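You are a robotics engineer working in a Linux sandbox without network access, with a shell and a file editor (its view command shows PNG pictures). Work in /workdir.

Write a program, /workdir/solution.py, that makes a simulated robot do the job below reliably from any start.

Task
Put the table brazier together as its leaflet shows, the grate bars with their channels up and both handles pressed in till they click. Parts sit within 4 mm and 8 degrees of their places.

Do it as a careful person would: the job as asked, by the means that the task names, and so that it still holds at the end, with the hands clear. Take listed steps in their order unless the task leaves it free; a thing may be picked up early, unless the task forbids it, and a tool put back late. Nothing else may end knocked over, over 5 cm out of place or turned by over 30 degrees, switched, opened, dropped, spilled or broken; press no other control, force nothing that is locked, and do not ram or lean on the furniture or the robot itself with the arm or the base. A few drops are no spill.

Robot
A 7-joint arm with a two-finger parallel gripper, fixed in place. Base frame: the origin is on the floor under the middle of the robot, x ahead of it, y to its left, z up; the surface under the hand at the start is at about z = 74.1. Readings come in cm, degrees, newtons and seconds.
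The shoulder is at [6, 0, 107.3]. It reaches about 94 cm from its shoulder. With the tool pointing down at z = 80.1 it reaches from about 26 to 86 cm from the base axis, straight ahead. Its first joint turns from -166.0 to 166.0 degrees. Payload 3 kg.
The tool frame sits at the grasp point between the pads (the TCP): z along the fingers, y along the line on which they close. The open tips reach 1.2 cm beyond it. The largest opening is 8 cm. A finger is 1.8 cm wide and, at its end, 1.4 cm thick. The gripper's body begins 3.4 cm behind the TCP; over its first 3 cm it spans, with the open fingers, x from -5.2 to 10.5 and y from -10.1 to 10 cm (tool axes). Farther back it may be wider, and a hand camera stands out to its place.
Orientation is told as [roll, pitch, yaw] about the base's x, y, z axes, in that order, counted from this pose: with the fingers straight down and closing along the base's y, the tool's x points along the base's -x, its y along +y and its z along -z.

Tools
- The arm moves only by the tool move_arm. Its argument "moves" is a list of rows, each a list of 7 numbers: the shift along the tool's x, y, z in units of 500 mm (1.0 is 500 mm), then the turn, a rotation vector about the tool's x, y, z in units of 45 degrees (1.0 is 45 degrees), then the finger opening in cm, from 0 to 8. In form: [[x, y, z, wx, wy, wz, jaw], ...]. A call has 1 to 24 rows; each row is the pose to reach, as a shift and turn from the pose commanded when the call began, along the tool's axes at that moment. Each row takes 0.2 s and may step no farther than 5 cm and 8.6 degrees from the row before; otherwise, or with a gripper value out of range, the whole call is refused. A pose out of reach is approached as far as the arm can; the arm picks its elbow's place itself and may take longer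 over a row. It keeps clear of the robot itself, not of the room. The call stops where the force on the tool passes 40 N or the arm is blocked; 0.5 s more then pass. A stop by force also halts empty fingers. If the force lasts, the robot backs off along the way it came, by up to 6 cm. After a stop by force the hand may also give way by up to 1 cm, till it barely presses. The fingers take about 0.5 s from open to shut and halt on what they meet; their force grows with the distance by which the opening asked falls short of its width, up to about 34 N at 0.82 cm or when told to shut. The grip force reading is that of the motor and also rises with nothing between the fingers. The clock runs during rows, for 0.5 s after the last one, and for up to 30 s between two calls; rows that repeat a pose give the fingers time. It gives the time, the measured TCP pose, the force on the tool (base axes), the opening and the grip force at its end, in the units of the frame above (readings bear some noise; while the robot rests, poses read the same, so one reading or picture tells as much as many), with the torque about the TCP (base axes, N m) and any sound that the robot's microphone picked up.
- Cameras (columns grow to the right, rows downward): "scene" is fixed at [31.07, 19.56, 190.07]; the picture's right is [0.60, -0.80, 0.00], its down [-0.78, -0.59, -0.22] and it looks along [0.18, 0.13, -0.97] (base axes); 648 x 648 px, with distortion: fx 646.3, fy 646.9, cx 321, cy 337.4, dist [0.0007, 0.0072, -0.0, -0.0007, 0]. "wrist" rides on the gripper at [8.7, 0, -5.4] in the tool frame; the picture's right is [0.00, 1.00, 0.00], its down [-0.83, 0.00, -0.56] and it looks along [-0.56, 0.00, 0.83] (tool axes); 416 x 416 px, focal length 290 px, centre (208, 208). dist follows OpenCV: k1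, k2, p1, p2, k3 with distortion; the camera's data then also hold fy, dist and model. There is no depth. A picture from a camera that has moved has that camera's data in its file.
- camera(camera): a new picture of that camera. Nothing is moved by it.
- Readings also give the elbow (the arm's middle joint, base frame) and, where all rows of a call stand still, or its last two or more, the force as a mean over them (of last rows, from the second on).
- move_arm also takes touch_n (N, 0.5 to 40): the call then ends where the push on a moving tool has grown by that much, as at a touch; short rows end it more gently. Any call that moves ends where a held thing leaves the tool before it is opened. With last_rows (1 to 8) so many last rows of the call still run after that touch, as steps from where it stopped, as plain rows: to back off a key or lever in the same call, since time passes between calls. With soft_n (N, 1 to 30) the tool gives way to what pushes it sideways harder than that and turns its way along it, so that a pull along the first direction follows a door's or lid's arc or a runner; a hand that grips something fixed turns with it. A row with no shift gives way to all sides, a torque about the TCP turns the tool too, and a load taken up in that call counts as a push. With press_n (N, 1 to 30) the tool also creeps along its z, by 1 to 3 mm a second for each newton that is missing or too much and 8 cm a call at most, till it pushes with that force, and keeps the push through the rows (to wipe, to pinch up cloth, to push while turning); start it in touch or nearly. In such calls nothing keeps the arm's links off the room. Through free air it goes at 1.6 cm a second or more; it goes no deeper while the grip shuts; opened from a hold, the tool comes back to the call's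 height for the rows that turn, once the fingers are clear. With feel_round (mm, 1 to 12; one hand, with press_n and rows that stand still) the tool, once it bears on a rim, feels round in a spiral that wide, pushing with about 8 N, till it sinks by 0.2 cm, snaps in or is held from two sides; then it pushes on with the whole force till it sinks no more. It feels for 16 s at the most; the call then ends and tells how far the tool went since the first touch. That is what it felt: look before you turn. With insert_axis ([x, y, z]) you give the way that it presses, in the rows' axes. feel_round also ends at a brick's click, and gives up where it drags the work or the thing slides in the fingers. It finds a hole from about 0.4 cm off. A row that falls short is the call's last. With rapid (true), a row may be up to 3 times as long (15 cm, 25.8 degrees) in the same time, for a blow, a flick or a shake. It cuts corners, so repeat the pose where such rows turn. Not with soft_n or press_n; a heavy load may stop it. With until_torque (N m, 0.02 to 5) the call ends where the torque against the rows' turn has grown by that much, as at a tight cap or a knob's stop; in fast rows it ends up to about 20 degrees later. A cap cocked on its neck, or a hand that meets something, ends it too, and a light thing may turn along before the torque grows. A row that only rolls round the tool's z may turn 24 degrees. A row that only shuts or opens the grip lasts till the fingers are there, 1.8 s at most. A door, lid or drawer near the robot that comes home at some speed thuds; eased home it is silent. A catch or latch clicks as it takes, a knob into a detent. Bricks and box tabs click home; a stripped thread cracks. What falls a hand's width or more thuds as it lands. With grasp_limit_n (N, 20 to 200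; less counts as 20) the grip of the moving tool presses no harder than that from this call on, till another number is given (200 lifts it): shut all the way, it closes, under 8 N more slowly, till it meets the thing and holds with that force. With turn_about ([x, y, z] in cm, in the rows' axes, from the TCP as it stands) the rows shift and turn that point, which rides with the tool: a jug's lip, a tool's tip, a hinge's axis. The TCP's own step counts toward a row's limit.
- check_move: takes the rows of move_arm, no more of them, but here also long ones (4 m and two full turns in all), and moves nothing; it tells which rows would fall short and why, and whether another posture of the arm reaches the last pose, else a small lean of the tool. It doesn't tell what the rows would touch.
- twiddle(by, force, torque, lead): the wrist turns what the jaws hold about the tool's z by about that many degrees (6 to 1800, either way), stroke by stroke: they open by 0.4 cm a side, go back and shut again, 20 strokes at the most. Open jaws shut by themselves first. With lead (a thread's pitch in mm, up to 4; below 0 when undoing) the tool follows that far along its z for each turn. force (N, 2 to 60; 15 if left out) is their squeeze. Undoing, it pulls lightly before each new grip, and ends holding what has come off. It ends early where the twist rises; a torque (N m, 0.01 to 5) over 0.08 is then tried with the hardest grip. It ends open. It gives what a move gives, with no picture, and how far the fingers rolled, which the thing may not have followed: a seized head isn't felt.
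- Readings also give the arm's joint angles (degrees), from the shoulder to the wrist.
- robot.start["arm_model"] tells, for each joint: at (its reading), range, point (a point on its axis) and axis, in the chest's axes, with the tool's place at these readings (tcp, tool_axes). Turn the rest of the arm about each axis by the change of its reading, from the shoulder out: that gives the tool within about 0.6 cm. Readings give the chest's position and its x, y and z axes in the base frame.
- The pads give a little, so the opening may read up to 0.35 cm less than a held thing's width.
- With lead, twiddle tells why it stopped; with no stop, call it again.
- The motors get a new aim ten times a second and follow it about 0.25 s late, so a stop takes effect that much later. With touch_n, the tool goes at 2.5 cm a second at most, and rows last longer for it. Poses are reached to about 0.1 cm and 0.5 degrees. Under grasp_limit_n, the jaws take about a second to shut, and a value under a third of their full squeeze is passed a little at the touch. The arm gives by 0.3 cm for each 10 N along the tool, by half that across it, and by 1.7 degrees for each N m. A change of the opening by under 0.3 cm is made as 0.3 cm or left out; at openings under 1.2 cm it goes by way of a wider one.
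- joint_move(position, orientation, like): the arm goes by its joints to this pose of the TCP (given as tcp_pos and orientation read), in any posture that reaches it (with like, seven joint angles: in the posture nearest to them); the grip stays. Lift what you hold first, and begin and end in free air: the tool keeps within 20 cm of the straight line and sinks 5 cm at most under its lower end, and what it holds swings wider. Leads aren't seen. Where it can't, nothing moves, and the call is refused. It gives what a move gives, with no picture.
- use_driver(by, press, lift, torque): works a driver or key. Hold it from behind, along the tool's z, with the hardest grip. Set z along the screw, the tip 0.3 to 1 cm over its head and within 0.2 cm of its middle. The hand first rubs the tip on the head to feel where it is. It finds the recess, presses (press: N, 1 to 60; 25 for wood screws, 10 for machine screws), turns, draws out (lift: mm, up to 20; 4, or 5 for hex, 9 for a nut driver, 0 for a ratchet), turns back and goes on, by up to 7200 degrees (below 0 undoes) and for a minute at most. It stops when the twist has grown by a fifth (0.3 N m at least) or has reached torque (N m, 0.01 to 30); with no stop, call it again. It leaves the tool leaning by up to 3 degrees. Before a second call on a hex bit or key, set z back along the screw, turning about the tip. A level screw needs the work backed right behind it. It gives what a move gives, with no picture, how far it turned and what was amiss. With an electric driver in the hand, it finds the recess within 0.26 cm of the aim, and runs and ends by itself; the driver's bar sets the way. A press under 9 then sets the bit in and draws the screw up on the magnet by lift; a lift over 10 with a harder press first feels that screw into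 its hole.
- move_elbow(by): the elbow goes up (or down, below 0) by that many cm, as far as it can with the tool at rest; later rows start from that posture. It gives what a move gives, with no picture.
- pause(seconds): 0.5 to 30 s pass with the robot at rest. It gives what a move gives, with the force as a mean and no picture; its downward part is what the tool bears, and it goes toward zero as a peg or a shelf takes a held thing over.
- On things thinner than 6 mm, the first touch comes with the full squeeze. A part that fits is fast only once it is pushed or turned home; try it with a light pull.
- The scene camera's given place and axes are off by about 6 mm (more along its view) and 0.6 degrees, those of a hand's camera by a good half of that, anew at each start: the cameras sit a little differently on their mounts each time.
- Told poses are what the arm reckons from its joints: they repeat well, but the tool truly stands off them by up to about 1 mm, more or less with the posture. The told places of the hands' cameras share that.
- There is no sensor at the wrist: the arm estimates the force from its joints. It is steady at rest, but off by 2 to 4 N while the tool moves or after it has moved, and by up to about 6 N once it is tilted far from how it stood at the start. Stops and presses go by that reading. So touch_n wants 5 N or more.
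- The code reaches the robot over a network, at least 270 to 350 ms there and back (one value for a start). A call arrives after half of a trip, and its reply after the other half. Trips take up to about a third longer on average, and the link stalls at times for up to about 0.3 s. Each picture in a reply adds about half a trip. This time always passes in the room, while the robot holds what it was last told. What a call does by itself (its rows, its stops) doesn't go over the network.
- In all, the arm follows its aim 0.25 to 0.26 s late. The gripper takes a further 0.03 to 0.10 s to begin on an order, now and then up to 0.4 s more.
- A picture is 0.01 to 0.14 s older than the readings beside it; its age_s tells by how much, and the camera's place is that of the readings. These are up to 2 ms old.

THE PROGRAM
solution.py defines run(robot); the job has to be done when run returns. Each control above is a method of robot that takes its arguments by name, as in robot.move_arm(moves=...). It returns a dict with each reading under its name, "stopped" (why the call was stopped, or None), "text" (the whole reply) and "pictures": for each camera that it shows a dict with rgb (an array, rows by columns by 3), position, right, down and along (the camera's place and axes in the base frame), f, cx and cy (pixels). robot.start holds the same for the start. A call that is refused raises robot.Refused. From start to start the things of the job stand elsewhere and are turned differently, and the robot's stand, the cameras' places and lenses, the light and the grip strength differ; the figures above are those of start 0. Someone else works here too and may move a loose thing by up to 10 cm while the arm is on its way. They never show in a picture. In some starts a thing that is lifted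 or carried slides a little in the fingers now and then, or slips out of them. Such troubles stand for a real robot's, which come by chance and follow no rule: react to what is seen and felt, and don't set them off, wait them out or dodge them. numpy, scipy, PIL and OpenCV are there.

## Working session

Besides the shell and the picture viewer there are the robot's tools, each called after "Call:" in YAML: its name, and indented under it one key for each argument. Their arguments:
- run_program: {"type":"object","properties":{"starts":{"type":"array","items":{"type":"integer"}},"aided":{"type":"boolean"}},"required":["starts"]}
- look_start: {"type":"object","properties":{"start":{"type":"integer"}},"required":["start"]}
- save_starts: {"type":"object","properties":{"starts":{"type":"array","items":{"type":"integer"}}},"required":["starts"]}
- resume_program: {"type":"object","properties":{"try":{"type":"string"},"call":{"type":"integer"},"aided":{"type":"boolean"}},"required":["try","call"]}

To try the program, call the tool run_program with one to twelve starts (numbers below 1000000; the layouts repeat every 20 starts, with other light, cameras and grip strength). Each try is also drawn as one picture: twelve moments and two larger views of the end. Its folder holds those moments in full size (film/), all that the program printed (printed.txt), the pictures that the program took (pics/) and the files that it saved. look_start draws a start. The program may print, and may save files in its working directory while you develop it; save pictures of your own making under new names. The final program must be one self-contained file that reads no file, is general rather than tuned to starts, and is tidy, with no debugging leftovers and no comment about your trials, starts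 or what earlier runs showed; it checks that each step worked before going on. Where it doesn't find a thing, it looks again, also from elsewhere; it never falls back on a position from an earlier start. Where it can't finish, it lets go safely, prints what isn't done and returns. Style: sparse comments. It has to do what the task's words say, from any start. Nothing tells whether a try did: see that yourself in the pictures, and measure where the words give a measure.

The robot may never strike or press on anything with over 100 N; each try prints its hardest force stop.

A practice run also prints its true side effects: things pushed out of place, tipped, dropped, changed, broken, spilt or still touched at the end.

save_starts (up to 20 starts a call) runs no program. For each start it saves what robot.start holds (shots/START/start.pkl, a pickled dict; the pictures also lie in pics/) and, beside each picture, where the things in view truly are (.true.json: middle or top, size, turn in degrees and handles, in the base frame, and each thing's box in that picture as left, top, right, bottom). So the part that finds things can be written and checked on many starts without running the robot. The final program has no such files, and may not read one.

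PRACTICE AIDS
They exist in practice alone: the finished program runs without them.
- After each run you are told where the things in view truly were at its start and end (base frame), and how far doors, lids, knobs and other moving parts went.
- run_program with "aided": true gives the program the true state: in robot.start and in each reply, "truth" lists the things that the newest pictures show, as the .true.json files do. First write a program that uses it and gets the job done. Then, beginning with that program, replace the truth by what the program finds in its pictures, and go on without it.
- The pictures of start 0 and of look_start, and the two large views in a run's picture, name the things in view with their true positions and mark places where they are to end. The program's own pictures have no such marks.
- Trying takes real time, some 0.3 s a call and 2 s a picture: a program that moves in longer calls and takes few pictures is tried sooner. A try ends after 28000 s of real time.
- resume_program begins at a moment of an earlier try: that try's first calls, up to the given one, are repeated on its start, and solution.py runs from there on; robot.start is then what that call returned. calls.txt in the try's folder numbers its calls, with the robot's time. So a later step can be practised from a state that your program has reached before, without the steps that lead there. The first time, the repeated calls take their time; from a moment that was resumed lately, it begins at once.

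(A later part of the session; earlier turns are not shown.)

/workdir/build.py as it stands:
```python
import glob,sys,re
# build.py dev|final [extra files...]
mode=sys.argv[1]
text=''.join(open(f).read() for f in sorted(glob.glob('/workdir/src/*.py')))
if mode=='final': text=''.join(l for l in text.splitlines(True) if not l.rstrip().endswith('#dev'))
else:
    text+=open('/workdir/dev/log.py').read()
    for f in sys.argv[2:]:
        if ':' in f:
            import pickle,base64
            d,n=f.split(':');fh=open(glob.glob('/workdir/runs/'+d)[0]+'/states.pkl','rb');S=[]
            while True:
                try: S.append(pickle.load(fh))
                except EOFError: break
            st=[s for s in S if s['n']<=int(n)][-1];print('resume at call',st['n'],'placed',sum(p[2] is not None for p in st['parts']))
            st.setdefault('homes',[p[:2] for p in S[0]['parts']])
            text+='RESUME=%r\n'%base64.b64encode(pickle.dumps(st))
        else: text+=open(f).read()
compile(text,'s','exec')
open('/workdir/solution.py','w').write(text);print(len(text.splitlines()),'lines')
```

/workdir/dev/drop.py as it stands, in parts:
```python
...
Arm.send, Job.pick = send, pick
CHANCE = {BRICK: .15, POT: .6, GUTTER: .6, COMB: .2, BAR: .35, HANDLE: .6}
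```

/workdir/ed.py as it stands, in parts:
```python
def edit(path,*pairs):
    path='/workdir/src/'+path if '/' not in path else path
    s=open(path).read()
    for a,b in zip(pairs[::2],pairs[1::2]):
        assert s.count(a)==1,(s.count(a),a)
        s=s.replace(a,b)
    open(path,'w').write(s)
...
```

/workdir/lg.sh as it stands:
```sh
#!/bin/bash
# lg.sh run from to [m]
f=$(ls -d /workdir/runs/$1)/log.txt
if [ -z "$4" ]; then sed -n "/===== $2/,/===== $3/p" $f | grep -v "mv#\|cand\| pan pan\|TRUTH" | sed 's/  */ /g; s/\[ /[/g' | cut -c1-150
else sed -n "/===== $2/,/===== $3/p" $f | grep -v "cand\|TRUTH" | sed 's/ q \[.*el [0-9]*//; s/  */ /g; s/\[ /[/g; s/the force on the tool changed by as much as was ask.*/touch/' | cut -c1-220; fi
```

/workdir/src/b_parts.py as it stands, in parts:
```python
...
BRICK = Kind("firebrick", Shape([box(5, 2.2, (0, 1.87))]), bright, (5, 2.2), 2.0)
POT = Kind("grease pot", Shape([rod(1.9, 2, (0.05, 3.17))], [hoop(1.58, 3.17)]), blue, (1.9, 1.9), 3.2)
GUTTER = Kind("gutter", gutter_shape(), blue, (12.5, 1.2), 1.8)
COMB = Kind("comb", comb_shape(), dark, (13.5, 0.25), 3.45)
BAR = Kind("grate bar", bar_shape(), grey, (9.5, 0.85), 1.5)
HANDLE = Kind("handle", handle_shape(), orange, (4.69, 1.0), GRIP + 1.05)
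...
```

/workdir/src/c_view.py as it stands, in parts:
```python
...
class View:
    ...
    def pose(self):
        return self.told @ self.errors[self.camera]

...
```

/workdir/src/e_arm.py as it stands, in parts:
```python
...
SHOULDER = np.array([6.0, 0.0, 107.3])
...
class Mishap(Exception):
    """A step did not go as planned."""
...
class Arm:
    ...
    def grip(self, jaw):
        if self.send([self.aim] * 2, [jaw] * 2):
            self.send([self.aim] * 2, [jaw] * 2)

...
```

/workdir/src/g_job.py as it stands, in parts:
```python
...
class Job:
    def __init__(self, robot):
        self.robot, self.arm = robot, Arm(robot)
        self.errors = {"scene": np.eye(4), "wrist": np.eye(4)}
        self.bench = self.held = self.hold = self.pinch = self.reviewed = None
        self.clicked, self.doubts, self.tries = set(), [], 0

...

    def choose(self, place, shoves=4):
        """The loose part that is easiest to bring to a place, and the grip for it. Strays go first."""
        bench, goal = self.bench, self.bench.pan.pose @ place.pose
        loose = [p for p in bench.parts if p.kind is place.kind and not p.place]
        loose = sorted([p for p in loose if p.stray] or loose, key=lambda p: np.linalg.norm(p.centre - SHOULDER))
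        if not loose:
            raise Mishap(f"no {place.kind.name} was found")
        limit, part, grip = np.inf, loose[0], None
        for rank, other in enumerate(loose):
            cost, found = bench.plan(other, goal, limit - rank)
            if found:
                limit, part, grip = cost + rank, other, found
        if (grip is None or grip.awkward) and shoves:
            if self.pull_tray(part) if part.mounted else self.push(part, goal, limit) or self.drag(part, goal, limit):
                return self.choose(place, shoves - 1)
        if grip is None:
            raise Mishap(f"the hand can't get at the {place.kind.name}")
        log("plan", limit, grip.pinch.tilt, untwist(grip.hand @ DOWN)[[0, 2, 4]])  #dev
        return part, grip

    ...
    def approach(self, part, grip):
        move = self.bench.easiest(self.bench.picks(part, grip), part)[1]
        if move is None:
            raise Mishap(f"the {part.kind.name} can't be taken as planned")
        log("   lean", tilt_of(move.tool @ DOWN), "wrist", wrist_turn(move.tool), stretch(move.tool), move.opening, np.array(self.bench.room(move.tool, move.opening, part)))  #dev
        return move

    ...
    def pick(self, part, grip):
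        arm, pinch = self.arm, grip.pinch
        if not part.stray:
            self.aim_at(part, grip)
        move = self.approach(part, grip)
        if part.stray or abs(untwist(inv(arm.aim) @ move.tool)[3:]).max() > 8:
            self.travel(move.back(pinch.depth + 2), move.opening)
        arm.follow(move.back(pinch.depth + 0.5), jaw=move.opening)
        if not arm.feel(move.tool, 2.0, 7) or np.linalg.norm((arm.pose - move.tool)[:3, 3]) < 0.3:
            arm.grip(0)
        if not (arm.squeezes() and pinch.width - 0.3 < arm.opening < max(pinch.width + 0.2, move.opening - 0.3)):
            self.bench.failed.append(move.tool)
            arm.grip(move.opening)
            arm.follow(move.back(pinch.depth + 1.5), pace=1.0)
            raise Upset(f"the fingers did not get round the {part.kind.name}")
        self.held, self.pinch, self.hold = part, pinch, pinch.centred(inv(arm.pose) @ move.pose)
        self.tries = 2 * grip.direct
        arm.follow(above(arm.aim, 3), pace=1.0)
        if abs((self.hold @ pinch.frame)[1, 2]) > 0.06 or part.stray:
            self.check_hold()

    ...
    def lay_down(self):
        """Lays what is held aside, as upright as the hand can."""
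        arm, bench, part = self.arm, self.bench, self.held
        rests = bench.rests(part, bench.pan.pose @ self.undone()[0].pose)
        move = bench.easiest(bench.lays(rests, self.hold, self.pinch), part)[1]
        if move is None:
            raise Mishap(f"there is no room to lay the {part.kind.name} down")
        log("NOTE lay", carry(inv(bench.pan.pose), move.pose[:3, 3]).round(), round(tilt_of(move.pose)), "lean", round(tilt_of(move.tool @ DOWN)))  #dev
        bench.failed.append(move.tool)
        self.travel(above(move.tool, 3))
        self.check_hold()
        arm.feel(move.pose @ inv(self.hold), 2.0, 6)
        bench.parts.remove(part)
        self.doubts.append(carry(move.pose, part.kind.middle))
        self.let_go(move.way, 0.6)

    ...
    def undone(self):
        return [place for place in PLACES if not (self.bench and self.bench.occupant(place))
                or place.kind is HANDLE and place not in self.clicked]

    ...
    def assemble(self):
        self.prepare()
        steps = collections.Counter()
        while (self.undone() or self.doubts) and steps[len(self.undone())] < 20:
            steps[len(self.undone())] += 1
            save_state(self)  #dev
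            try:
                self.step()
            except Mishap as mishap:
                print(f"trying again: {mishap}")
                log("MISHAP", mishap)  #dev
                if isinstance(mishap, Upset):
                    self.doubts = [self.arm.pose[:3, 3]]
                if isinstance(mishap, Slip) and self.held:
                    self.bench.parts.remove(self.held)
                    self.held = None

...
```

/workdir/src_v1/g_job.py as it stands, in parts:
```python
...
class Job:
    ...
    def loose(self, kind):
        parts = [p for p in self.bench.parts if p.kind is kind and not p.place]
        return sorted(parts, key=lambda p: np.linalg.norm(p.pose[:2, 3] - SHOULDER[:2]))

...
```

```bash
cd /workdir; cat src/d_find.py; cat dev/log.py
```

```text
# ---------------------------------------------------------------- finding things

BENCH_GUESS = 74.0
WORK_AREA = (-60, 60), (-40, 28)
ANY_POSE = 1, 1, 1, 15, 5, 5


def seen_spot(view, height):
    eye, along = view.pose[:3, 3], view.pose[:3, 2]
    return eye + along * (height - eye[2]) / along[2]


def find_pan(views, bench):
    """The pan's pose, roughly, with how well the pictures bear it out."""
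    z = bench + RIM - 2
    patches = [patch for view in views
               for patch in Plan(view, shift(*seen_spot(view, z)), 50, 50).dark_patches((14.5, 9), 2)]
    found = []
    for _, T in sorted(patches, key=lambda patch: -patch[0])[:3]:
        if T[:2, 1] @ T[:2, 3] < 0:
            T = T @ turn(z=180)
        T = T @ shift(0, -MIDDLE, bench - z)
        T = search(PAN, T, views, grid((3, 0.5), (3, 0.5), (1.4, 0.7), 0, 0, (8, 2)), 4)[0][1]
        T = fit(PAN, T, views, [2, 2, 2, 0.01, 0.01, 3])
        found.append((support(PAN, T, views), T))
    return max(found, key=first)


def overlap(a, A, b, B):
    """The share of one part's middle line that lies inside another part's footprint."""
    line = carry(inv(B) @ A, np.linspace(-1, 1, 15)[:, None] * [a.half[0], 0, 0])
    return (abs(line[:, :2]) < np.add(b.half, 0.5)).all(1).mean()


def find_parts(kind, views, frame, count, screens, wanted):
    """Poses of a kind of part standing about on the frame's plane, each with how clear it is."""
    lift = kind.height - min(1.0, kind.height / 2)
    peaks = [(*peak, view) for view in views
             for peak in Plan(view, frame @ shift(z=lift), *WORK_AREA).outlines(kind, count + 2)]
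    swing = 0 if kind is POT else (6, 0.75) if kind.half[0] > 9 else (10, 2)
    found = []
    for score, T, view in sorted(peaks, key=first, reverse=True):
        T = T @ shift(z=-lift)
        sure = [other for q, other in found if q > 0.55]
        if score < 0.35 or len(sure) > count or len(found) >= count + (10 if len(sure) < count else 4):
            break
        if wanted(T) and not any(overlap(kind, T, kind, other) > 0.6 for other in sure):
            T = search(kind, T, [view], grid((1.6, 0.2), (0.8, 0.2)), 2, screens)[0][1]
            tries = [settle(kind, T @ shift(z=abs(roll) / 50) @ turn(x=roll), views,
                            grid((0.6, 0.3), (1.05, 0.15), 0, 0, 0, swing), [1, 1, 0.3, 4, 3, 3], screens, 1)
                     for roll in ((0, 22, -22) if kind is GUTTER else (0,))]
            quality, T = max(tries, key=first)
            astray = max(0, abs(T[2, 3] - frame[2, 3]) - 0.4) / 4 + (not wanted(T))
            found.append((quality * min(1.0, 0.5 + 0.7 * score) - astray, T))
            log("   cand", kind.name, score, quality, found[-1][0], untwist(inv(frame) @ T)[:3].round(1), round(tilt_of(T)))  #dev
    return found


def fresh_segments(view, screens):
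    """The straight edges in a picture that no known thing accounts for, as the rays to their ends."""
    known = np.zeros(view.size[::-1], np.uint8)
    for shape, T in screens + view.fingers():
        edges = Edges(view, shape, T, screens)
        if len(edges):
            strokes = view.project(carry(T, edges.points[:, None] + [[-0.3], [0.3]] * edges.tangents[:, None]))
            cv2.polylines(known, strokes.round().astype(np.int32), False, 1, 3)
    found = [cv2.createLineSegmentDetector().detect(np.uint8(127 * np.log(view.rgb[..., c] / 40 + 1)))[0]
             for c in (0, 2)]
    ends = np.vstack([np.zeros((1, 2, 2))] + [f.reshape(-1, 2, 2) for f in found if f is not None])
    taken = view.sample(np.linspace(ends[:, 0], ends[:, 1], 12, axis=1), known).mean(1)
    return view.rays(ends[(np.linalg.norm(ends[:, 1] - ends[:, 0], axis=1) > 20) & (taken < 0.7)])


def meeting_lines(a, rays_a, b, rays_b):
    """The stretches in space on which segments of two pictures agree."""
    eye, other = a.pose[:3, 3], b.pose[:3, 3]
    plane_a, plane_b = (unit(np.cross(rays[:, 0], rays[:, 1])) for rays in (rays_a, rays_b))
    i, j = np.nonzero(abs(plane_a @ plane_b.T) < 0.985)
    ends, others = (origin + rays * ((plane @ (point - origin))[:, None, None] / (rays @ plane[..., None] + 1e-9))
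                    for origin, rays, point, plane in ((eye, rays_a[i], other, plane_b[j]),
                                                       (other, rays_b[j], eye, plane_a[i])))
    along = unit(ends[:, 1:] - ends[:, :1])
    s, t = (np.sort(((e - ends[:, :1]) * along).sum(2)) for e in (ends, others))
    shared = np.c_[np.maximum(s, t)[:, 0], np.minimum(s, t)[:, 1]]
    return (ends[:, :1] + shared[..., None] * along)[shared[:, 1] - shared[:, 0] > 2]


def fresh_lines(kind, views, screens, wanted, count):
    """The clearest straight edges in space that might belong to a part of this kind."""
    segments = [(view, fresh_segments(view, screens)) for view in views]
    lines = np.vstack([meeting_lines(*a, *b) for a, b in itertools.combinations(segments, 2)])
    length = np.linalg.norm(lines[:, 1] - lines[:, 0], axis=1)
    keep = (length < 2 * kind.half[0] + 1) & wanted(lines)
    points = np.linspace(lines[keep, 0], lines[keep, 1], 8, axis=1)
    score = np.zeros(len(points))
    for view in views:
        pixels = view.project(points)
        du, dv = (pixels[:, -1] - pixels[:, 0]).T
        way = np.round(np.arctan2(du, -dv) * DIRECTIONS / np.pi).astype(int) % DIRECTIONS
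        u, v = np.clip(pixels.round(), 0, view.size - 1).astype(int).T
        seen = view.clear(points.reshape(-1, 3), screens).reshape(-1, 8).T
        score += (seen * (view.edge_maps(2)[way, v, u] / 100 - 0.25)).mean(0) * np.sqrt(length[keep])
    while count and score.max(initial=0) > 0:
        a, b = points[score.argmax(), [0, -1]]
        score[np.linalg.norm(np.cross(points - a, unit(b - a)), axis=2).max(1) < 0.6] = 0
        count -= 1
        yield a, b


def poses_on_line(kind, a, b):
    """Poses, each with offsets to try, that lay one of a part's long edges on a line."""
    rails = []
    for point in kind.shape.points[abs(kind.shape.tangents[:, 0]) > 0.999] * [0, 1, 1]:
        if all(np.linalg.norm(point - other) > 0.45 for other in rails):
            rails.append(point)
    x, y, z = unit(b - a)
    frame = level((a + b) / 2, np.degrees(np.arctan2(y, x))) @ turn(y=-np.degrees(np.arcsin(z)))
    slides = grid((max(0, kind.half[0] - np.linalg.norm(b - a) / 2) + 0.3, 0.3))
    offsets = np.vstack([slides @ shift(*kind.middle - rail) for rail in rails])
    return [(frame @ turn(x=roll) @ shift(*-kind.middle), offsets)
            for roll in np.linspace(0, 180 if kind is BRICK else 360, 20, endpoint=False)]


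def poses_on_blobs(views, screens, wanted):
    """Poses for the pot, each with offsets to try, where blue patches of two pictures meet."""
    sights, centres = [], []
    for view in views:
        _, _, stats, middles = cv2.connectedComponentsWithStats(np.uint8(blue(*np.moveaxis(view.image, 2, 0)) > 0.5))
        sights += [(view.pose[:3, 3], ray) for ray in view.rays(middles[1:][stats[1:, 4] > 120])]
    for (a, u), (b, v) in itertools.combinations(sights, 2):
        if u @ v < 0.98 and (a != b).any():
            s, t = np.linalg.lstsq(np.c_[u, -v], b - a, rcond=None)[0]
            ends = np.array([a + s * u, b + t * v])
            if np.linalg.norm(ends[0] - ends[1]) < 1.2 and wanted(ends[None])[0]:
                centres.append(ends.mean(0))
    centres = np.reshape([c for c in centres if all(s.gap(carry(inv(T), [c]))[0] > 1 for s, T in screens)], (-1, 3))
    near = np.linalg.norm(centres[:, None] - centres, axis=2) < 1.2
    lies = [np.eye(4), turn(y=180)] + [turn(z=yaw) @ turn(y=a) for a in (45, 90, 135) for yaw in range(0, 360, 30)]
    for _ in range(3):
        if near.any():
            group = near[near.sum(1).argmax()].copy()
            near[group] = near[:, group] = False
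            yield from ((shift(*centres[group].mean(0)) @ lie @ shift(*-POT.middle), grid(*[(0.9, 0.3)] * 3))
                        for lie in lies)


def rolled_fits(kind, T, views, screens):
    """The poses near T, rolled any way about the part's length, that lie on the pictures' edges."""
    step = {BAR: 30, GUTTER: 90, HANDLE: 10}.get(kind, 360)
    offsets = grid((0.8, 0.2), (0.45, 0.15), (0.3, 0.15))
    tries = [settle(kind.plain(), T @ shift(*kind.middle) @ turn(x=roll) @ shift(*-kind.middle), views, offsets,
                    ANY_POSE, screens, int(roll == 0)) for roll in range(0, 360, step)]
    return [T for _, T in tries]


def find_anywhere(kind, views, screens, wanted):
    """Poses in which a part of this kind may have come to lie."""
    plain, guesses = kind.plain(), []
    if kind is POT:
        groups = [poses_on_blobs(views, screens, wanted)]
    else:
        groups = [poses_on_line(kind, *line) for line in fresh_lines(kind, views, screens, wanted, 10)]
    for group in groups:
        found = [search(plain, T, nearest(views, T), offsets, 3, screens)[0] for T, offsets in group]
        guesses += sorted(found, key=first)[-(6 if kind is POT else 2):]
    return [fit(plain, T, nearest(views, T), ANY_POSE, screens, (4, 2.5, 1.3))
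            for _, T in sorted(guesses, key=first)[-12:]]


def nearest(views, T):
    """The few closest pictures that have a pose in sight."""
    return sorted((v for v in views if v.inside(v.project(T[:3, 3]), -20)),
                  key=lambda v: np.linalg.norm((v.pose - T)[:3, 3]))[:5]


def find_leaflets(views, pan):
    """For each x of the pan's frame, the y at which the white cards behind the work begin."""
    x, y = np.arange(-70, 70, 0.5), np.arange(10, 45, 0.5)
    X, Y = np.meshgrid(x, y)
    points, votes = carry(pan, np.dstack([X, Y, 0 * X])), 0
    for view in views:
        r, _, b = np.moveaxis(view.sample(view.project(points)) / np.median(view.image, axis=(0, 1)), 2, 0)
        seen = view.clear(points.reshape(-1, 3), [(PAN.shape, pan)]).reshape(X.shape)
        votes = votes + seen * np.where((b > 1.7) & (b > 1.2 * r), 1, -1)
    white = cv2.morphologyEx((votes > 0).astype(np.uint8), cv2.MORPH_OPEN, np.ones((4, 8)))
    front = np.where(white.any(0), y[white.argmax(0)], 30)
    return x, grey_erosion(grey_opening(front, 70), 7)


import pickle, time
np.set_printoptions(precision=2, suppress=True, linewidth=220)
def log(*a):
    with open("log.txt", "a") as f:
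        print(*[round(float(x), 2) if isinstance(x, (float, np.floating)) else x for x in a], file=f)
def log_move(arm, n, miss, options):
    r = arm.reading
    extra = {k: r[k] for k in r if k not in ("text", "time", "tcp_pos", "orientation", "force", "torque", "opening", "grip_force", "joint angles", "elbow", "chest position", "chest axes", "mean force", "truth", "pictures", "stopped") and "joints allow" not in k}
    log("   mv#%d t%.1f n%d" % (SPY["spy"].n, r["time"], n), np.array(r["tcp_pos"]), np.array(r["orientation"]), "miss", miss, "F", arm.force.round(1), "M", np.array(r["torque"]), "jaw", arm.jaw, r["opening"], r["grip_force"], "q", np.array(r["joint angles"]).round().astype(int), "el", round(r["elbow"][2]), options or "", (r["stopped"] or "")[:70], str({k: v for k, v in extra.items() if not k.startswith("stopped in")} or ""))
SPY = {"truths": {}}
class Spy:
    def __init__(s, robot):
        s.r = robot; s.start = robot.start; s.Refused = robot.Refused; s.n = 0; s.truth = robot.start.get("truth"); SPY["spy"] = s; s.last = None
    def __getattr__(s, name):
        def call(**k):
            s.n += 1
            r = getattr(s.r, name)(**k)
            if r.get("truth"): s.truth = SPY.setdefault("truths", {})[s.n] = r["truth"]
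            for c, p in (r.get("pictures") or {}).items(): SPY[tuple(np.round(p["position"], 2))] = s.n
            return r
        return call
def number(v): return SPY.get(tuple(np.round(v.told[:3, 3], 2)), 0)
def log_fit(tag, part, before, views, screens, quality):
    spy = SPY["spy"]; c = carry(part.pose, [0, 0, part.kind.height / 2])
    tr = [t for t in spy.truth or [] if part.kind.name.split()[-1] in t["name"]]
    t = min(tr, key=lambda t: np.linalg.norm(c - t["centre"])) if tr else None
    log(" #%d" % spy.n, tag, part.kind.name, "moved", untwist(inv(before) @ part.pose), "support", quality,
        *(("err", part.pose[:3, :3].T @ (c - t["centre"]), "tilt", tilt_of(part.pose), t["tilt"]) if t else ()))
    with open("fits.pkl", "ab") as f:
        names = {id(k.shape): k.name for k in (PAN, *KIT, *STANDS.values())}
        pickle.dump(dict(n=spy.n, tag=tag, kind=part.kind.name, before=before, pose=part.pose, views=[(number(v), v.opening) for v in views], errors=dict(views[0].errors), screens=[(names[id(s)], T) for s, T in screens], truth=t), f)
def log_truth(job):
    tr = SPY["spy"].truth
    if tr:
        P = inv(job.bench.pan.pose)
        log("TRUTH", *["%s%s t%d" % (t["name"].split()[-1], carry(P, t["centre"]), t["tilt"]) for t in tr if abs(carry(P, t["centre"])[0]) < 16 and abs(carry(P, t["centre"])[1]) < 11])
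RESUME = None
def log_review(job, spot, views):
    log("NOTE review")
    save_state(job, "reviews.pkl", spot=spot, views=[(number(v), v.opening) for v in views], truths=[SPY["truths"].get(number(v)) for v in views])
def save_state(job, name="states.pkl", **more):
    b = job.bench
    with open(name, "ab") as f:
        pickle.dump(dict(**more, doubts=job.doubts, tries=job.tries, homes=[(p.kind.name, p.pose) for p in b.homes], clicked=[p.name for p in job.clicked], n=SPY["spy"].n, errors=job.errors, frame=b.frame, pan=b.pan.pose, leaflets=b.leaflets, rails=[(p.kind.name, p.pose) for p in b.stands], jaw=job.arm.jaw, hold=job.hold, held=job.held and (b.parts.index(job.held), HANDLING[job.held.kind].pinches.index(job.pinch)),
                         parts=[(p.kind.name, p.pose, p.place and p.place.name, p.stray) for p in b.parts]), f)
def restore(job):
    if not RESUME: return False
    import base64
    st = pickle.loads(base64.b64decode(RESUME)); K = {k.name: k for k in (*KIT, *STANDS.values())}
    SPY["spy"].n = st["n"]; job.errors.update(st["errors"]); b = job.bench = Bench(st["frame"], st["leaflets"]); b.pan.pose = st["pan"]
    b.stands = [Part(K[n], T) for n, T in st["rails"]]; job.arm.jaw = st["jaw"]
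    for n, T, place, *more in st["parts"]:
        b.parts.append(Part(K[n], T, *more)); b.parts[-1].place = next((p for p in PLACES if p.name == place), None)
    job.doubts = st.get("doubts", [] if st.get("doubt") is None else [st["doubt"]]); job.tries = st.get("tries", 2); b.homes = [Part(K[n], T) for n, T in st["homes"]]; job.clicked = {p for p in PLACES if p.name in st.get("clicked", ())}
    if st["held"]: job.held = b.parts[st["held"][0]]; job.pinch = HANDLING[job.held.kind].pinches[st["held"][1]]; job.hold = st["hold"]
    return True
_run, _print = run, print
def print(*a, **k):
    if not str(a[0]).startswith("trying again"): _print(*[str(x)[:70] for x in a], **k)
def run(robot):
    try: _run(robot)
    except Exception as e:
        import traceback; log("NOTE CRASH", repr(e)); log(traceback.format_exc()); _print("CRASH", repr(e))
```

```bash
cd /workdir; cp -r src src_v4; cat > /tmp/e.py <<'EOF'
import sys; sys.path.insert(0,'/workdir')
from ed import *
edit('g_job.py',
'self.bench = self.held = self.hold = self.pinch = self.reviewed = None','self.bench = self.held = self.hold = self.pinch = self.taken = self.reviewed = None',
'def choose(self, place, shoves=4):','def choose(self, place, shoves=4, strays=True):',
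'''        loose = sorted([p for p in loose if p.stray] or loose, key=lambda p: np.linalg.norm(p.centre - SHOULDER))
''','''        loose = [p for p in loose if p.stray == strays] or loose
        loose.sort(key=lambda p: np.linalg.norm(p.centre - SHOULDER))
''',
'''                return self.choose(place, shoves - 1)
        if grip is None:
''','''                return self.choose(place, shoves - 1, strays)
        if grip is None and part.stray and strays:
            return self.choose(place, shoves, False)
        if grip is None:
            self.doubts.append(part.centre)
''',
'''        self.tries = 2 * grip.direct
''','''        self.taken, self.tries = move, 2 * grip.direct
''',
'''        """Lays what is held aside, as upright as the hand can."""''','''        """Lays what is held aside, as upright as the hand can, or else back where it was."""''',
'''part)[1]
        if move is None:
            raise Mishap(f"there is no room to lay the {part.kind.name} down")
''','''part)[1] or self.taken
''',
'''                if isinstance(mishap, Upset):
                    self.doubts = [self.arm.pose[:3, 3]]
''','''                if isinstance(mishap, Upset):
                    self.doubts = [self.arm.pose[:3, 3]]
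                else:
                    steps[len(self.undone())] += 2
''')
edit('/workdir/dev/drop.py','CHANCE = {BRICK: .15, POT: .6, GUTTER: .6, COMB: .2, BAR: .35, HANDLE: .6}','CHANCE = {BRICK: .0, POT: .3, GUTTER: .0, COMB: .0, BAR: .3, HANDLE: .6}')
EOF
python3 /tmp/e.py; python3 build.py dev dev/drop.py
```

```text
2084 lines
```

Call:
run_program:
  starts: [36,19,11,12]
  aided: true

```text
start 36: the program ran to its end; ended at 2273 s after 867 calls; force stops 0; side effects: none; picture: runs/029_start36/film.png
truly, at the start (base frame, cm): brazier pan middle [57.5, -39.5, 78.4], turned -129.0 degrees; grate bar middle [62.9, -4.1, 76.3], turned -43.0 degrees; grate bar middle [65.4, -6.4, 76.3], turned -43.0 degrees; grate bar middle [67.9, -8.7, 76.3], turned -43.0 degrees; grate bar middle [70.4, -11.0, 76.3], turned -43.0 degrees; grate bar middle [72.8, -13.4, 76.3], turned -43.0 degrees; grate bar middle [75.3, -15.7, 76.3], turned -43.0 degrees; grate bar middle [77.8, -18.0, 76.3], turned -43.0 degrees; grate bar middle [80.3, -20.3, 76.3], turned -43.0 degrees; grate bar middle [82.8, -22.6, 76.3], turned -43.0 degrees; grate comb middle [43.9, -26.4, 76.1], turned -128.0 degrees; grate comb middle [46.9, -28.7, 76.1], turned -128.0 degrees; grease gutter middle [40.4, -23.7, 75.2], turned -128.0 degrees; small firebrick middle [18.8, -51.6, 75.2], turned -90.0 degrees; small firebrick middle [27.6, -62.3, 75.3], turned 133.0 degrees; small firebrick middle [31.6, -66.5, 75.3], turned -49.0 degrees
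truly, at the end (base frame, cm): brazier pan middle [57.5, -39.6, 78.4], turned -129.0 degrees; grate bar middle [51.0, -49.6, 84.7], turned -129.0 degrees; grate bar middle [52.9, -47.3, 84.7], turned -129.0 degrees; grate bar middle [55.0, -45.2, 84.7], turned -129.0 degrees; grate bar middle [56.7, -42.7, 84.7], turned -129.0 degrees; grate bar middle [58.5, -40.3, 84.7], turned -129.0 degrees; grate bar middle [60.4, -38.0, 84.7], turned -129.0 degrees; grate bar middle [62.3, -35.6, 84.7], turned -129.0 degrees; grate bar middle [64.2, -33.3, 84.7], turned -129.0 degrees; grate bar middle [66.3, -31.1, 84.7], turned 51.0 degrees; grate comb middle [63.9, -44.6, 83.3], turned -129.0 degrees; grate comb middle [54.7, -37.2, 83.3], turned -129.0 degrees; grease gutter middle [51.3, -34.6, 82.1], turned -129.0 degrees; small firebrick middle [65.1, -33.7, 80.3], turned -129.0 degrees; small firebrick middle [61.3, -38.5, 80.3], turned 51.0 degrees; small firebrick middle [57.3, -43.4, 80.3], turned -129.0 degrees
the brazier is assembled

start 19: the program ran to its end; ended at 1790 s after 586 calls; force stops 0; side effects: none; picture: runs/029_start19/film.png
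truly, at the start (base frame, cm): brazier pan middle [70.1, -3.5, 79.3], turned -94.0 degrees; grate bar middle [52.6, 29.4, 77.2], turned -10.0 degrees; grate bar middle [56.0, 28.8, 77.2], turned -10.0 degrees; grate bar middle [59.3, 28.2, 77.2], turned -10.0 degrees; grate bar middle [62.7, 27.6, 77.2], turned -10.0 degrees; grate bar middle [66.0, 27.1, 77.2], turned -10.0 degrees; grate bar middle [69.4, 26.5, 77.2], turned -10.0 degrees; grate bar middle [72.7, 25.9, 77.2], turned -10.0 degrees; grate bar middle [76.1, 25.3, 77.2], turned -10.0 degrees; grate bar middle [79.4, 24.8, 77.2], turned -10.0 degrees; grate comb middle [46.4, -1.3, 76.9], turned -97.0 degrees; grate comb middle [50.2, -1.8, 76.9], turned -97.0 degrees; grease gutter middle [42.0, -0.8, 76.1], turned -97.0 degrees; small firebrick middle [43.0, -34.2, 76.2], turned -4.0 degrees; small firebrick middle [50.6, -34.7, 76.2], turned -4.0 degrees; small firebrick middle [58.2, -35.2, 76.2], turned -4.0 degrees
truly, at the end (base frame, cm): brazier pan middle [70.2, -3.4, 79.3], turned -94.0 degrees; grate bar middle [70.7, -15.3, 85.6], turned -94.0 degrees; grate bar middle [72.3, 8.6, 85.6], turned 86.0 degrees; grate bar middle [59.3, 28.2, 77.2], turned -10.0 degrees; grate bar middle [62.7, 27.6, 77.2], turned -10.0 degrees; grate bar middle [66.0, 27.1, 77.2], turned -10.0 degrees; grate bar middle [69.4, 26.5, 77.2], turned -10.0 degrees; grate bar middle [70.8, -12.4, 85.6], turned -94.0 degrees; grate bar middle [56.0, 28.9, 77.3], turned -10.0 degrees; grate bar middle [71.0, -9.4, 85.6], turned -94.0 degrees; grate comb middle [78.3, -3.8, 84.1], turned -94.0 degrees; grate comb middle [66.5, -3.1, 84.1], turned -94.0 degrees; grease gutter middle [62.3, -2.9, 83.0], turned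 -94.0 degrees; small firebrick middle [73.0, 5.8, 81.2], turned -94.0 degrees; small firebrick middle [71.8, -12.9, 81.2], turned -94.0 degrees; small firebrick middle [72.7, -0.4, 81.2], turned -94.0 degrees
not done: grate bar 4, grate bar 5, grate bar 6, grate bar 7, grate ba

start 11: the program ran to its end; ended at 1527 s after 645 calls; force stops 0; side effects: none; picture: runs/029_start11/film.png
truly, at the start (base frame, cm): brazier pan middle [67.3, 12.9, 79.0], turned -90.0 degrees; grate bar middle [44.4, 42.2, 76.9], turned 10.0 degrees; grate bar middle [47.7, 42.8, 76.9], turned 10.0 degrees; grate bar middle [51.1, 43.4, 76.9], turned 10.0 degrees; grate bar middle [54.4, 44.0, 76.9], turned 10.0 degrees; grate bar middle [57.8, 44.7, 76.9], turned 10.0 degrees; grate bar middle [61.1, 45.3, 76.9], turned 10.0 degrees; grate bar middle [64.4, 45.9, 76.9], turned 10.0 degrees; grate bar middle [67.8, 46.5, 76.9], turned 10.0 degrees; grate bar middle [71.1, 47.1, 76.9], turned 10.0 degrees; grate comb middle [46.0, 12.0, 76.7], turned -88.0 degrees; grate comb middle [49.8, 12.2, 76.7], turned -88.0 degrees; grease gutter middle [41.6, 11.8, 75.9], turned -88.0 degrees; small firebrick middle [47.7, -17.8, 76.0], turned -76.0 degrees; small firebrick middle [63.6, -18.6, 76.0], turned 28.0 degrees; small firebrick middle [46.6, -28.1, 75.8], turned -82.0 degrees
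truly, at the end (base frame, cm): brazier pan middle [67.3, 12.9, 79.0], turned -90.0 degrees; grate bar middle [68.6, 1.0, 85.3], turned -90.0 degrees; grate bar middle [68.5, 4.0, 85.3], turned -90.0 degrees; grate bar middle [68.5, 7.0, 85.3], turned -90.0 degrees; grate bar middle [68.5, 10.0, 85.3], turned -90.0 degrees; grate bar middle [68.5, 13.0, 85.3], turned -90.0 degrees; grate bar middle [68.6, 16.0, 85.3], turned -90.0 degrees; grate bar middle [68.6, 19.0, 85.3], turned -90.0 degrees; grate bar middle [68.5, 22.0, 85.3], turned -90.0 degrees; grate bar middle [68.5, 25.0, 85.3], turned -90.0 degrees; grate comb middle [75.5, 13.0, 83.9], turned -90.0 degrees; grate comb middle [63.7, 13.0, 83.9], turned -90.0 degrees; grease gutter middle [59.4, 12.9, 82.8], turned -90.0 degrees; small firebrick middle [69.6, 22.3, 81.0], turned -90.0 degrees; small firebrick middle [69.5, 3.5, 81.0], turned -90.0 degrees; small firebrick middle [69.6, 9.7, 81.0], turned -90.0 degrees
the brazier is assembled

start 12: the program ran to its end; ended at 1219 s after 555 calls; force stops 1, the hardest at 40 N; side effects: none; picture: runs/029_start12/film.png
truly, at the start (base frame, cm): brazier pan middle [58.4, 28.3, 78.0], turned -86.0 degrees; grate bar middle [33.9, 58.7, 75.9], turned 4.0 degrees; grate bar middle [37.3, 58.9, 75.9], turned 4.0 degrees; grate bar middle [40.7, 59.2, 75.9], turned 4.0 degrees; grate bar middle [44.1, 59.4, 75.9], turned 4.0 degrees; grate bar middle [47.4, 59.6, 75.9], turned 4.0 degrees; grate bar middle [50.8, 59.9, 75.9], turned 4.0 degrees; grate bar middle [54.2, 60.1, 75.9], turned 4.0 degrees; grate bar middle [57.6, 60.3, 75.9], turned 4.0 degrees; grate bar middle [61.0, 60.6, 75.9], turned 4.0 degrees; grate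 comb middle [39.6, 27.1, 75.7], turned -81.0 degrees; grate comb middle [43.4, 27.7, 75.7], turned -81.0 degrees; grease gutter middle [35.3, 26.5, 74.9], turned -81.0 degrees; small firebrick middle [40.0, -8.6, 74.9], turned -7.0 degrees; small firebrick middle [51.7, -8.1, 75.0], turned 7.0 degrees; small firebrick middle [59.2, -7.2, 75.0], turned 7.0 degrees
truly, at the end (base frame, cm): brazier pan middle [58.4, 28.3, 78.0], turned -86.0 degrees; grate bar middle [60.6, 16.5, 84.3], turned -86.0 degrees; grate bar middle [60.3, 19.5, 84.3], turned -86.0 degrees; grate bar middle [60.1, 22.5, 84.3], turned -86.0 degrees; grate bar middle [59.9, 25.4, 84.3], turned -86.0 degrees; grate bar middle [59.6, 28.4, 84.3], turned -86.0 degrees; grate bar middle [59.4, 31.4, 84.3], turned -86.0 degrees; grate bar middle [59.2, 34.4, 84.3], turned -86.0 degrees; grate bar middle [59.1, 37.4, 84.3], turned 94.0 degrees; grate bar middle [58.9, 40.4, 84.3], turned -86.0 degrees; grate comb middle [66.6, 29.0, 82.9], turned -86.0 degrees; grate comb middle [54.8, 28.1, 82.9], turned -86.0 degrees; grease gutter middle [50.5, 27.7, 81.8], turned -86.0 degrees; small firebrick middle [61.3, 19.1, 80.0], turned -86.0 degrees; small firebrick middle [59.9, 37.8, 80.0], turned -86.0 degrees; small firebrick middle [60.5, 31.6, 80.0], turned -86.0 degrees
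not done: handle 1, handle 2
```

```bash
cd /workdir; python3 sm.py '029*' x 2200
```

```text
029_start11 (end handle 2 #645) | [pot] #126 DROP grease pot [ 13. -17. 9.]; #137 found 1.75 [ 13. -19. 5.] 44; #143 slide 0.3,0.0,-9; #143 the grease pot can't be set down as it is held; #143 lay [ 31. -19. 1.] 1 lean 11; #160 found 1.71 [ 31. -19. 3.] 0; [comb 1] #215 high 0.63; #217 slide -0.5,0.3,1; [comb 2] #227 pull comb [-4.2 -0.18 -0. ] 0.0; #231 survey; [bar 1] #283 DROP grate bar [-24. -21. 14.]; #293 found 1.24 [-28. -23. 3.] 0; [bar 4] #370 DROP grate bar [-22. -10. 13.]; #381 found 0.89 [-26. -15. 3.] 92; #397 lay [-29. -22. 2.] 30 lean 18; #414 found 1.32 [-29. -23. 3.] 44; [bar 5] #442 DROP grate bar [-19. -6. 13.]; #453 found 1.14 [-21. -4. 4.] 55; #459 lay [-29. -23. 2.] 20 lean 29; #476 found 1.45 [-29. -23. 3.] 19; [handle 2] #610 DROP handle [21. 2. 18.]; #620 found 0.88 [22. 1. 5.] 3
029_start12 (end handle 1 #555) | [brick 1] #47 FORCE 40 N  4.65 5.04 0.1; [comb 1] #164 pull comb [-4.15 -0.63 -0. ] 0.0; #168 survey; [bar 8] #381 DROP grate bar [-18. 0. 14.]; #391 found 0.75 [-22. 1. 4.] 51; [handle 1] #441 thud', 'stops so far; #441 DROP handle [17. -6. 22.]; #451 sign handle 0.45; #462 found 0.74 [ 16. -18. 2.] 98; #471 DROP handle [-15. 2. 22.]; #481 sign handle 0.35; #492 found 0.6 [-23. 1. 2.] 115; #492 found 0.85 [-14. 1. 11.] 41; #492 unsure grate bar False; #511 the hand can't get at the handle
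029_start19 (end bar 4 #586) | [brick 2] #57 the firebrick is not where it was; #57 survey; [bar 1] #235 thud; #235 DROP grate bar [-28. -19. 14.]; #245 sign grate bar 0.62; #255 found 0.88 [-31. -20. 3.] 0; #280 the pan was not where it had been; [bar 2] #307 the fingers did not get round the grate bar; [bar 4] #380 lay [-13. 1. 12.] 30 lean 56; #387 stuck; #401 found 0.85 [-12. 1. 11.] 0 grate bar 9; #417 lay [-31. -17. 2.] 21 lean 28; #434 sign grate bar 0.25; #445 found 0.64 [-31. -16. 3.] 34; #450 the fingers did not get round the grate bar
029_start36 (end handle 2 #867) | [brick 3] #74 push firebrick [-2.21 -2.03 0. ] 17.63 24.0; #95 slide 0.0,-0.1,3; [pot] #137 DROP grease pot [ 10. -12. 12.]; #149 found 1.54 [ 10. -12. 3.] 26; #155 slide 0.3,0.1,-5; [gutter] #184 high 0.36; [comb 1] #197 pull comb [-3.31 2.58 -0. ] 0.0; #201 survey; [bar 2] #294 thud; #294 DROP grate bar [-9. -7. 15.]; #304 sign grate bar 0.4; #314 found 0.73 [-15. -19. 2.] 46; #331 lay [ 7. 1. 11.] 30 lean 19; #348 found 1.01 [ 6. 2. 11.] 28; #348 sign handle 0.05; #348 unsure handle False; #348 survey; #380 found 0.95 [ 6. 2. 11.] 28; [bar 4] #427 DROP grate bar [-17. -5. 14.]; #437 found 1.15 [-21. -5. 4.] 45; #454 lay [-12. 1. 11.] 0 lean 50; #470 found 1.16 [-12. 1. 11.] 0; [bar 6] #517 DROP grate bar [-8. -1. 15.]; #527 found 1.2 [-10. 1. 11.] 0; [bar 8] #574 DROP grate bar [-19. 3. 14.]; #584 found 0.81 [-23. 5. 4.] 6; #598 the pan was not where it had been; [bar 9] #635 lay [-31. -18. 2.] 0 lean 0; #652 sign grate bar 0.1; #663 found 0.51 [-31. -18. 2.] 132; #669 lay [-13. 1. 12.] 30 lean 66; #677 stuck; #691 found 1.21 [-12. 1. 11.] 0 grate bar 9; [handle 1] #700 DROP handle [10. -4. 22.]; #710 sign handle 0.29; #721 found 0.87 [ 12. -15. 3.] 85; #737 the fingers did not get round the handle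; #748 sign handle 0.62; #759 found 0.68 [ 12. -15. 2.] 77; #759 unsure handle False; #764 the fingers did not get round the handle; #775 found 1.01 [ 14. -14. 2.] 95; #775 unsure handle False; [handle 2] #802 the handle is not where it was; #802 survey; #836 DROP handle [15. 2. 18.]; #846 sign handle 0.64; #857 found 0.82 [15. 2. 11.] 0 handle 2
```

```bash
cd /workdir; ./lg.sh 029_start19 "grate bar 1" "XXX" | grep -v "^ lean\|^seated\|^put" | head -120
```

```text
===== grate bar 1
plan 0.08 [0. 0.] [-2. 0.52 -0. ]
 #228 refit grate bar moved [-0.04 -0.02 0.02 -0.5 -0.14 -0.28] support 0.5 err [-0.08 0.06 -0.12] tilt 0.62 0
 #230 refit grate bar moved [0.01 0.01 0.05 0.15 -0.43 0.13] support 0.59 err [-0.08 0.07 -0.07] tilt 0.22 0
NOTE DROP grate bar [-28. -19. 14.]
MISHAP the part slipped out of the fingers
NOTE review
NOTE sign grate bar 0.62
 #255 stray grate bar moved [-0. 0. 0. -0. 0. -0.] support 0.88 err [0.01 0.06 -0.16] tilt 0.43 0
NOTE found 0.88 [-31. -20. 3.] 0 
 recheck grate bar 0.71 1.75 False None
 recheck grate bar 0.7 0.87 False None
 recheck grate bar 0.7 0.97 False None
 recheck grate bar 0.74 0.96 False None
 recheck grate bar 0.82 137.47 True None
 recheck grate bar 0.72 0.52 False None
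 recheck grate bar 0.77 1.49 False None
 recheck grate bar 0.76 3.94 False None
===== grate bar 1
plan 9.67 [0. 0.] [-2. 0.52 -0. ]
NOTE review
 recheck grate bar 0.76 0.94 False None
 recheck grate bar 0.72 1.01 False None
 recheck grate bar 0.79 1.08 False None
 recheck grate bar 0.77 1.44 False None
 recheck grate bar 0.75 0.95 False None
 recheck grate bar 0.83 140.96 True None
 recheck grate bar 0.85 139.42 True None
 recheck grate bar 0.74 0.6 True None
===== grate bar 1
plan 9.47 [0. 0.] [-2. 0.52 -0. ]
 #272 hold grate bar moved [-0.02 0. 0.05 0.05 -0.15 -0.08] support 0.79 err [-0.01 0.08 -0.11] tilt 0.0 0
 #274 hold grate bar moved [-0.01 -0. -0.02 0.04 0.26 0. ] support 0.76 err [-0.09 0.02 -0.09] tilt 0.29 0
MISHAP the pan was not where it had been
===== grate bar 1
 #282 hold grate bar moved [-0. -0. -0.02 0.05 0.22 0.01] support 0.77 err [-0.03 0.04 -0.14] tilt 0.21 1
 #292 refit grate bar moved [0.02 0.04 0.04 0.04 0.25 -0.09] support 0.78 err [-0.08 0. -0.12] tilt 0.25 0
placed grate bar True [0.02 0.04 0.04 0.04 0.25 -0.09]
===== grate bar 2
plan 46.34 [-131.4 0. ] [3.8 0.47 -0. ]
NOTE review
 recheck grate bar 0.82 0.65 False None
 recheck grate bar 0.82 0.14 False None
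 recheck grate bar 0.77 0.39 False None
 recheck grate bar 0.74 0.29 False None
 recheck grate bar 0.7 0.43 True None
 recheck grate bar 0.7 0.71 False None
 recheck grate bar 0.65 1.03 True None
 recheck grate bar 0.63 106.4 True None
===== grate bar 2
plan 9.35 [0. 0.] [-2. 0.52 -0. ]
MISHAP the fingers did not get round the grate bar
NOTE review
 recheck grate bar 0.82 0.47 False None
 recheck grate bar 0.82 0.08 False None
 recheck grate bar 0.76 0.19 False None
 recheck grate bar 0.74 0.09 False None
 recheck grate bar 0.71 0.19 True None
 recheck grate bar 0.7 120.8 True None
 recheck grate bar 0.7 0.2 True None
 recheck grate bar 0.66 108.07 True None
===== grate bar 2
plan 11.82 [0. 0.] [0. 0.52 -0. ]
 #324 hold grate bar moved [-0. 0. 0.03 0.05 0.7 0.15] support 0.76 err [0. 0.03 -0.09] tilt 0.52 0
 #326 hold grate bar moved [0. -0. 0.02 0.02 -0.16 -0.03] support 0.69 err [-0.04 0.05 -0.14] tilt 0.08 1
 #336 refit grate bar moved [-0.06 0.1 0.06 -0.06 0.19 -0.03] support 0.74 err [-0.09 -0.02 -0.1 ] tilt 0.2 0
placed grate bar True [-0.06 0.1 0.06 -0.06 0.19 -0.03]
 #336 refit grate bar moved [0.05 0.06 0.05 -0.3 0.21 0.07] support 0.79 err [-0.07 0.06 -0.11] tilt 0.37 0
placed grate bar True [0.05 0.06 0.05 -0.3 0.21 0.07]
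===== grate bar 3
plan 21.81 [0. 0.] [-2. 1.07 -0. ]
NOTE review
 recheck grate bar 0.76 2.82 False None
 recheck grate bar 0.77 0.57 False None
 recheck grate bar 0.82 0.33 False None
 recheck grate bar 0.8 0.14 False None
 recheck grate bar 0.68 0.16 True None
 recheck grate bar 0.72 127.59 True None
 recheck grate bar 0.69 153.75 True None
===== grate bar 3
plan 22.32 [0. 0.] [-2. 1.07 -0. ]
 #352 hold grate bar moved [-0.01 -0. -0.01 0.01 0.15 -0.06] support 0.76 err [0.01 0.03 -0.08] tilt 0.41 0
 #354 hold grate bar moved [-0.01 -0. -0.04 0.01 0.41 -0. ] support 0.64 err [-0.07 0.04 -0.17] tilt 0.51 0
 #364 refit grate bar moved [-0.06 0.08 0.03 -0.12 0.24 -0.09] support 0.78 err [-0.07 0.05 -0.13] tilt 0.27 0
placed grate bar True [-0.06 0.08 0.03 -0.12 0.24 -0.09]
 #364 refit grate bar moved [-0.05 0.06 0.04 -0.66 0.27 -0.26] support 0.79 err [-0.08 -0.03 -0.12] tilt 0.72 0
placed grate bar True [-0.05 0.06 0.04 -0.66 0.27 -0.26]
 #364 refit grate bar moved [0.06 0.09 0.02 -0.14 0.37 -0.16] support 0.88 err [-0.06 -0.02 -0.14] tilt 0.4 0
placed grate bar True [0.06 0.09 0.02 -0.14 0.37 -0.16]
===== grate bar 4
plan 28.39 [90. 0.] [-2. 0.97 -0. ]
NOTE review
 recheck grate bar 0.71 5.14 False None
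 recheck grate bar 0.75 0.88 False None
 recheck grate bar 0.73 1.24 False None
 recheck grate bar 0.76 1.08 False None
 recheck grate bar 0.66 125.95 True None
===== grate bar 4
plan 27.18 [90. 0.] [-2. 0.42 -0. ]
 #380 hold grate bar moved [0.01 0.64 -0.09 8.72 -0.1 -0.23] support 0.76 err [-0.06 0.25 -0.17] tilt 117.22 1
NOTE lay [-13. 1. 12.] 30 lean 56
 #382 hold grate bar moved [0.03 0.18 -0.03 0.19 0.1 0.45] support 0.72 err [0.09 0.48 -0.44] tilt 29.87 88
NOTE stuck
NOTE review
NOTE sign grate bar 0.86
 #401 stray grate bar moved [-0. 0. -0. 0. -0. -0.] support 0.85 err [0.1 0.01 -0.14] tilt 0.02 0
NOTE found 0.85 [-12. 1. 11.] 0 grate bar 9
 recheck firebrick 0.78 1.98 False firebrick 1
 recheck firebrick 0.85 2.02 False firebrick 4
 recheck firebrick 0.84 2.32 False firebrick 3
 recheck gutter 0.77 0.98 False gutter
 recheck comb 0.72 0.14 False comb 2
 recheck grate bar 0.7 0.99 False None
 recheck grate bar 0.73 1.1 False None
 recheck grate bar 0.72 2.01 False None
 recheck grate bar 0.76 0.72 False None
 recheck grate bar 0.7 66.11 True None
===== grate bar 4
plan 16.87 [-48.6 0. ] [-2. 0.47 -0. ]
NOTE review
```

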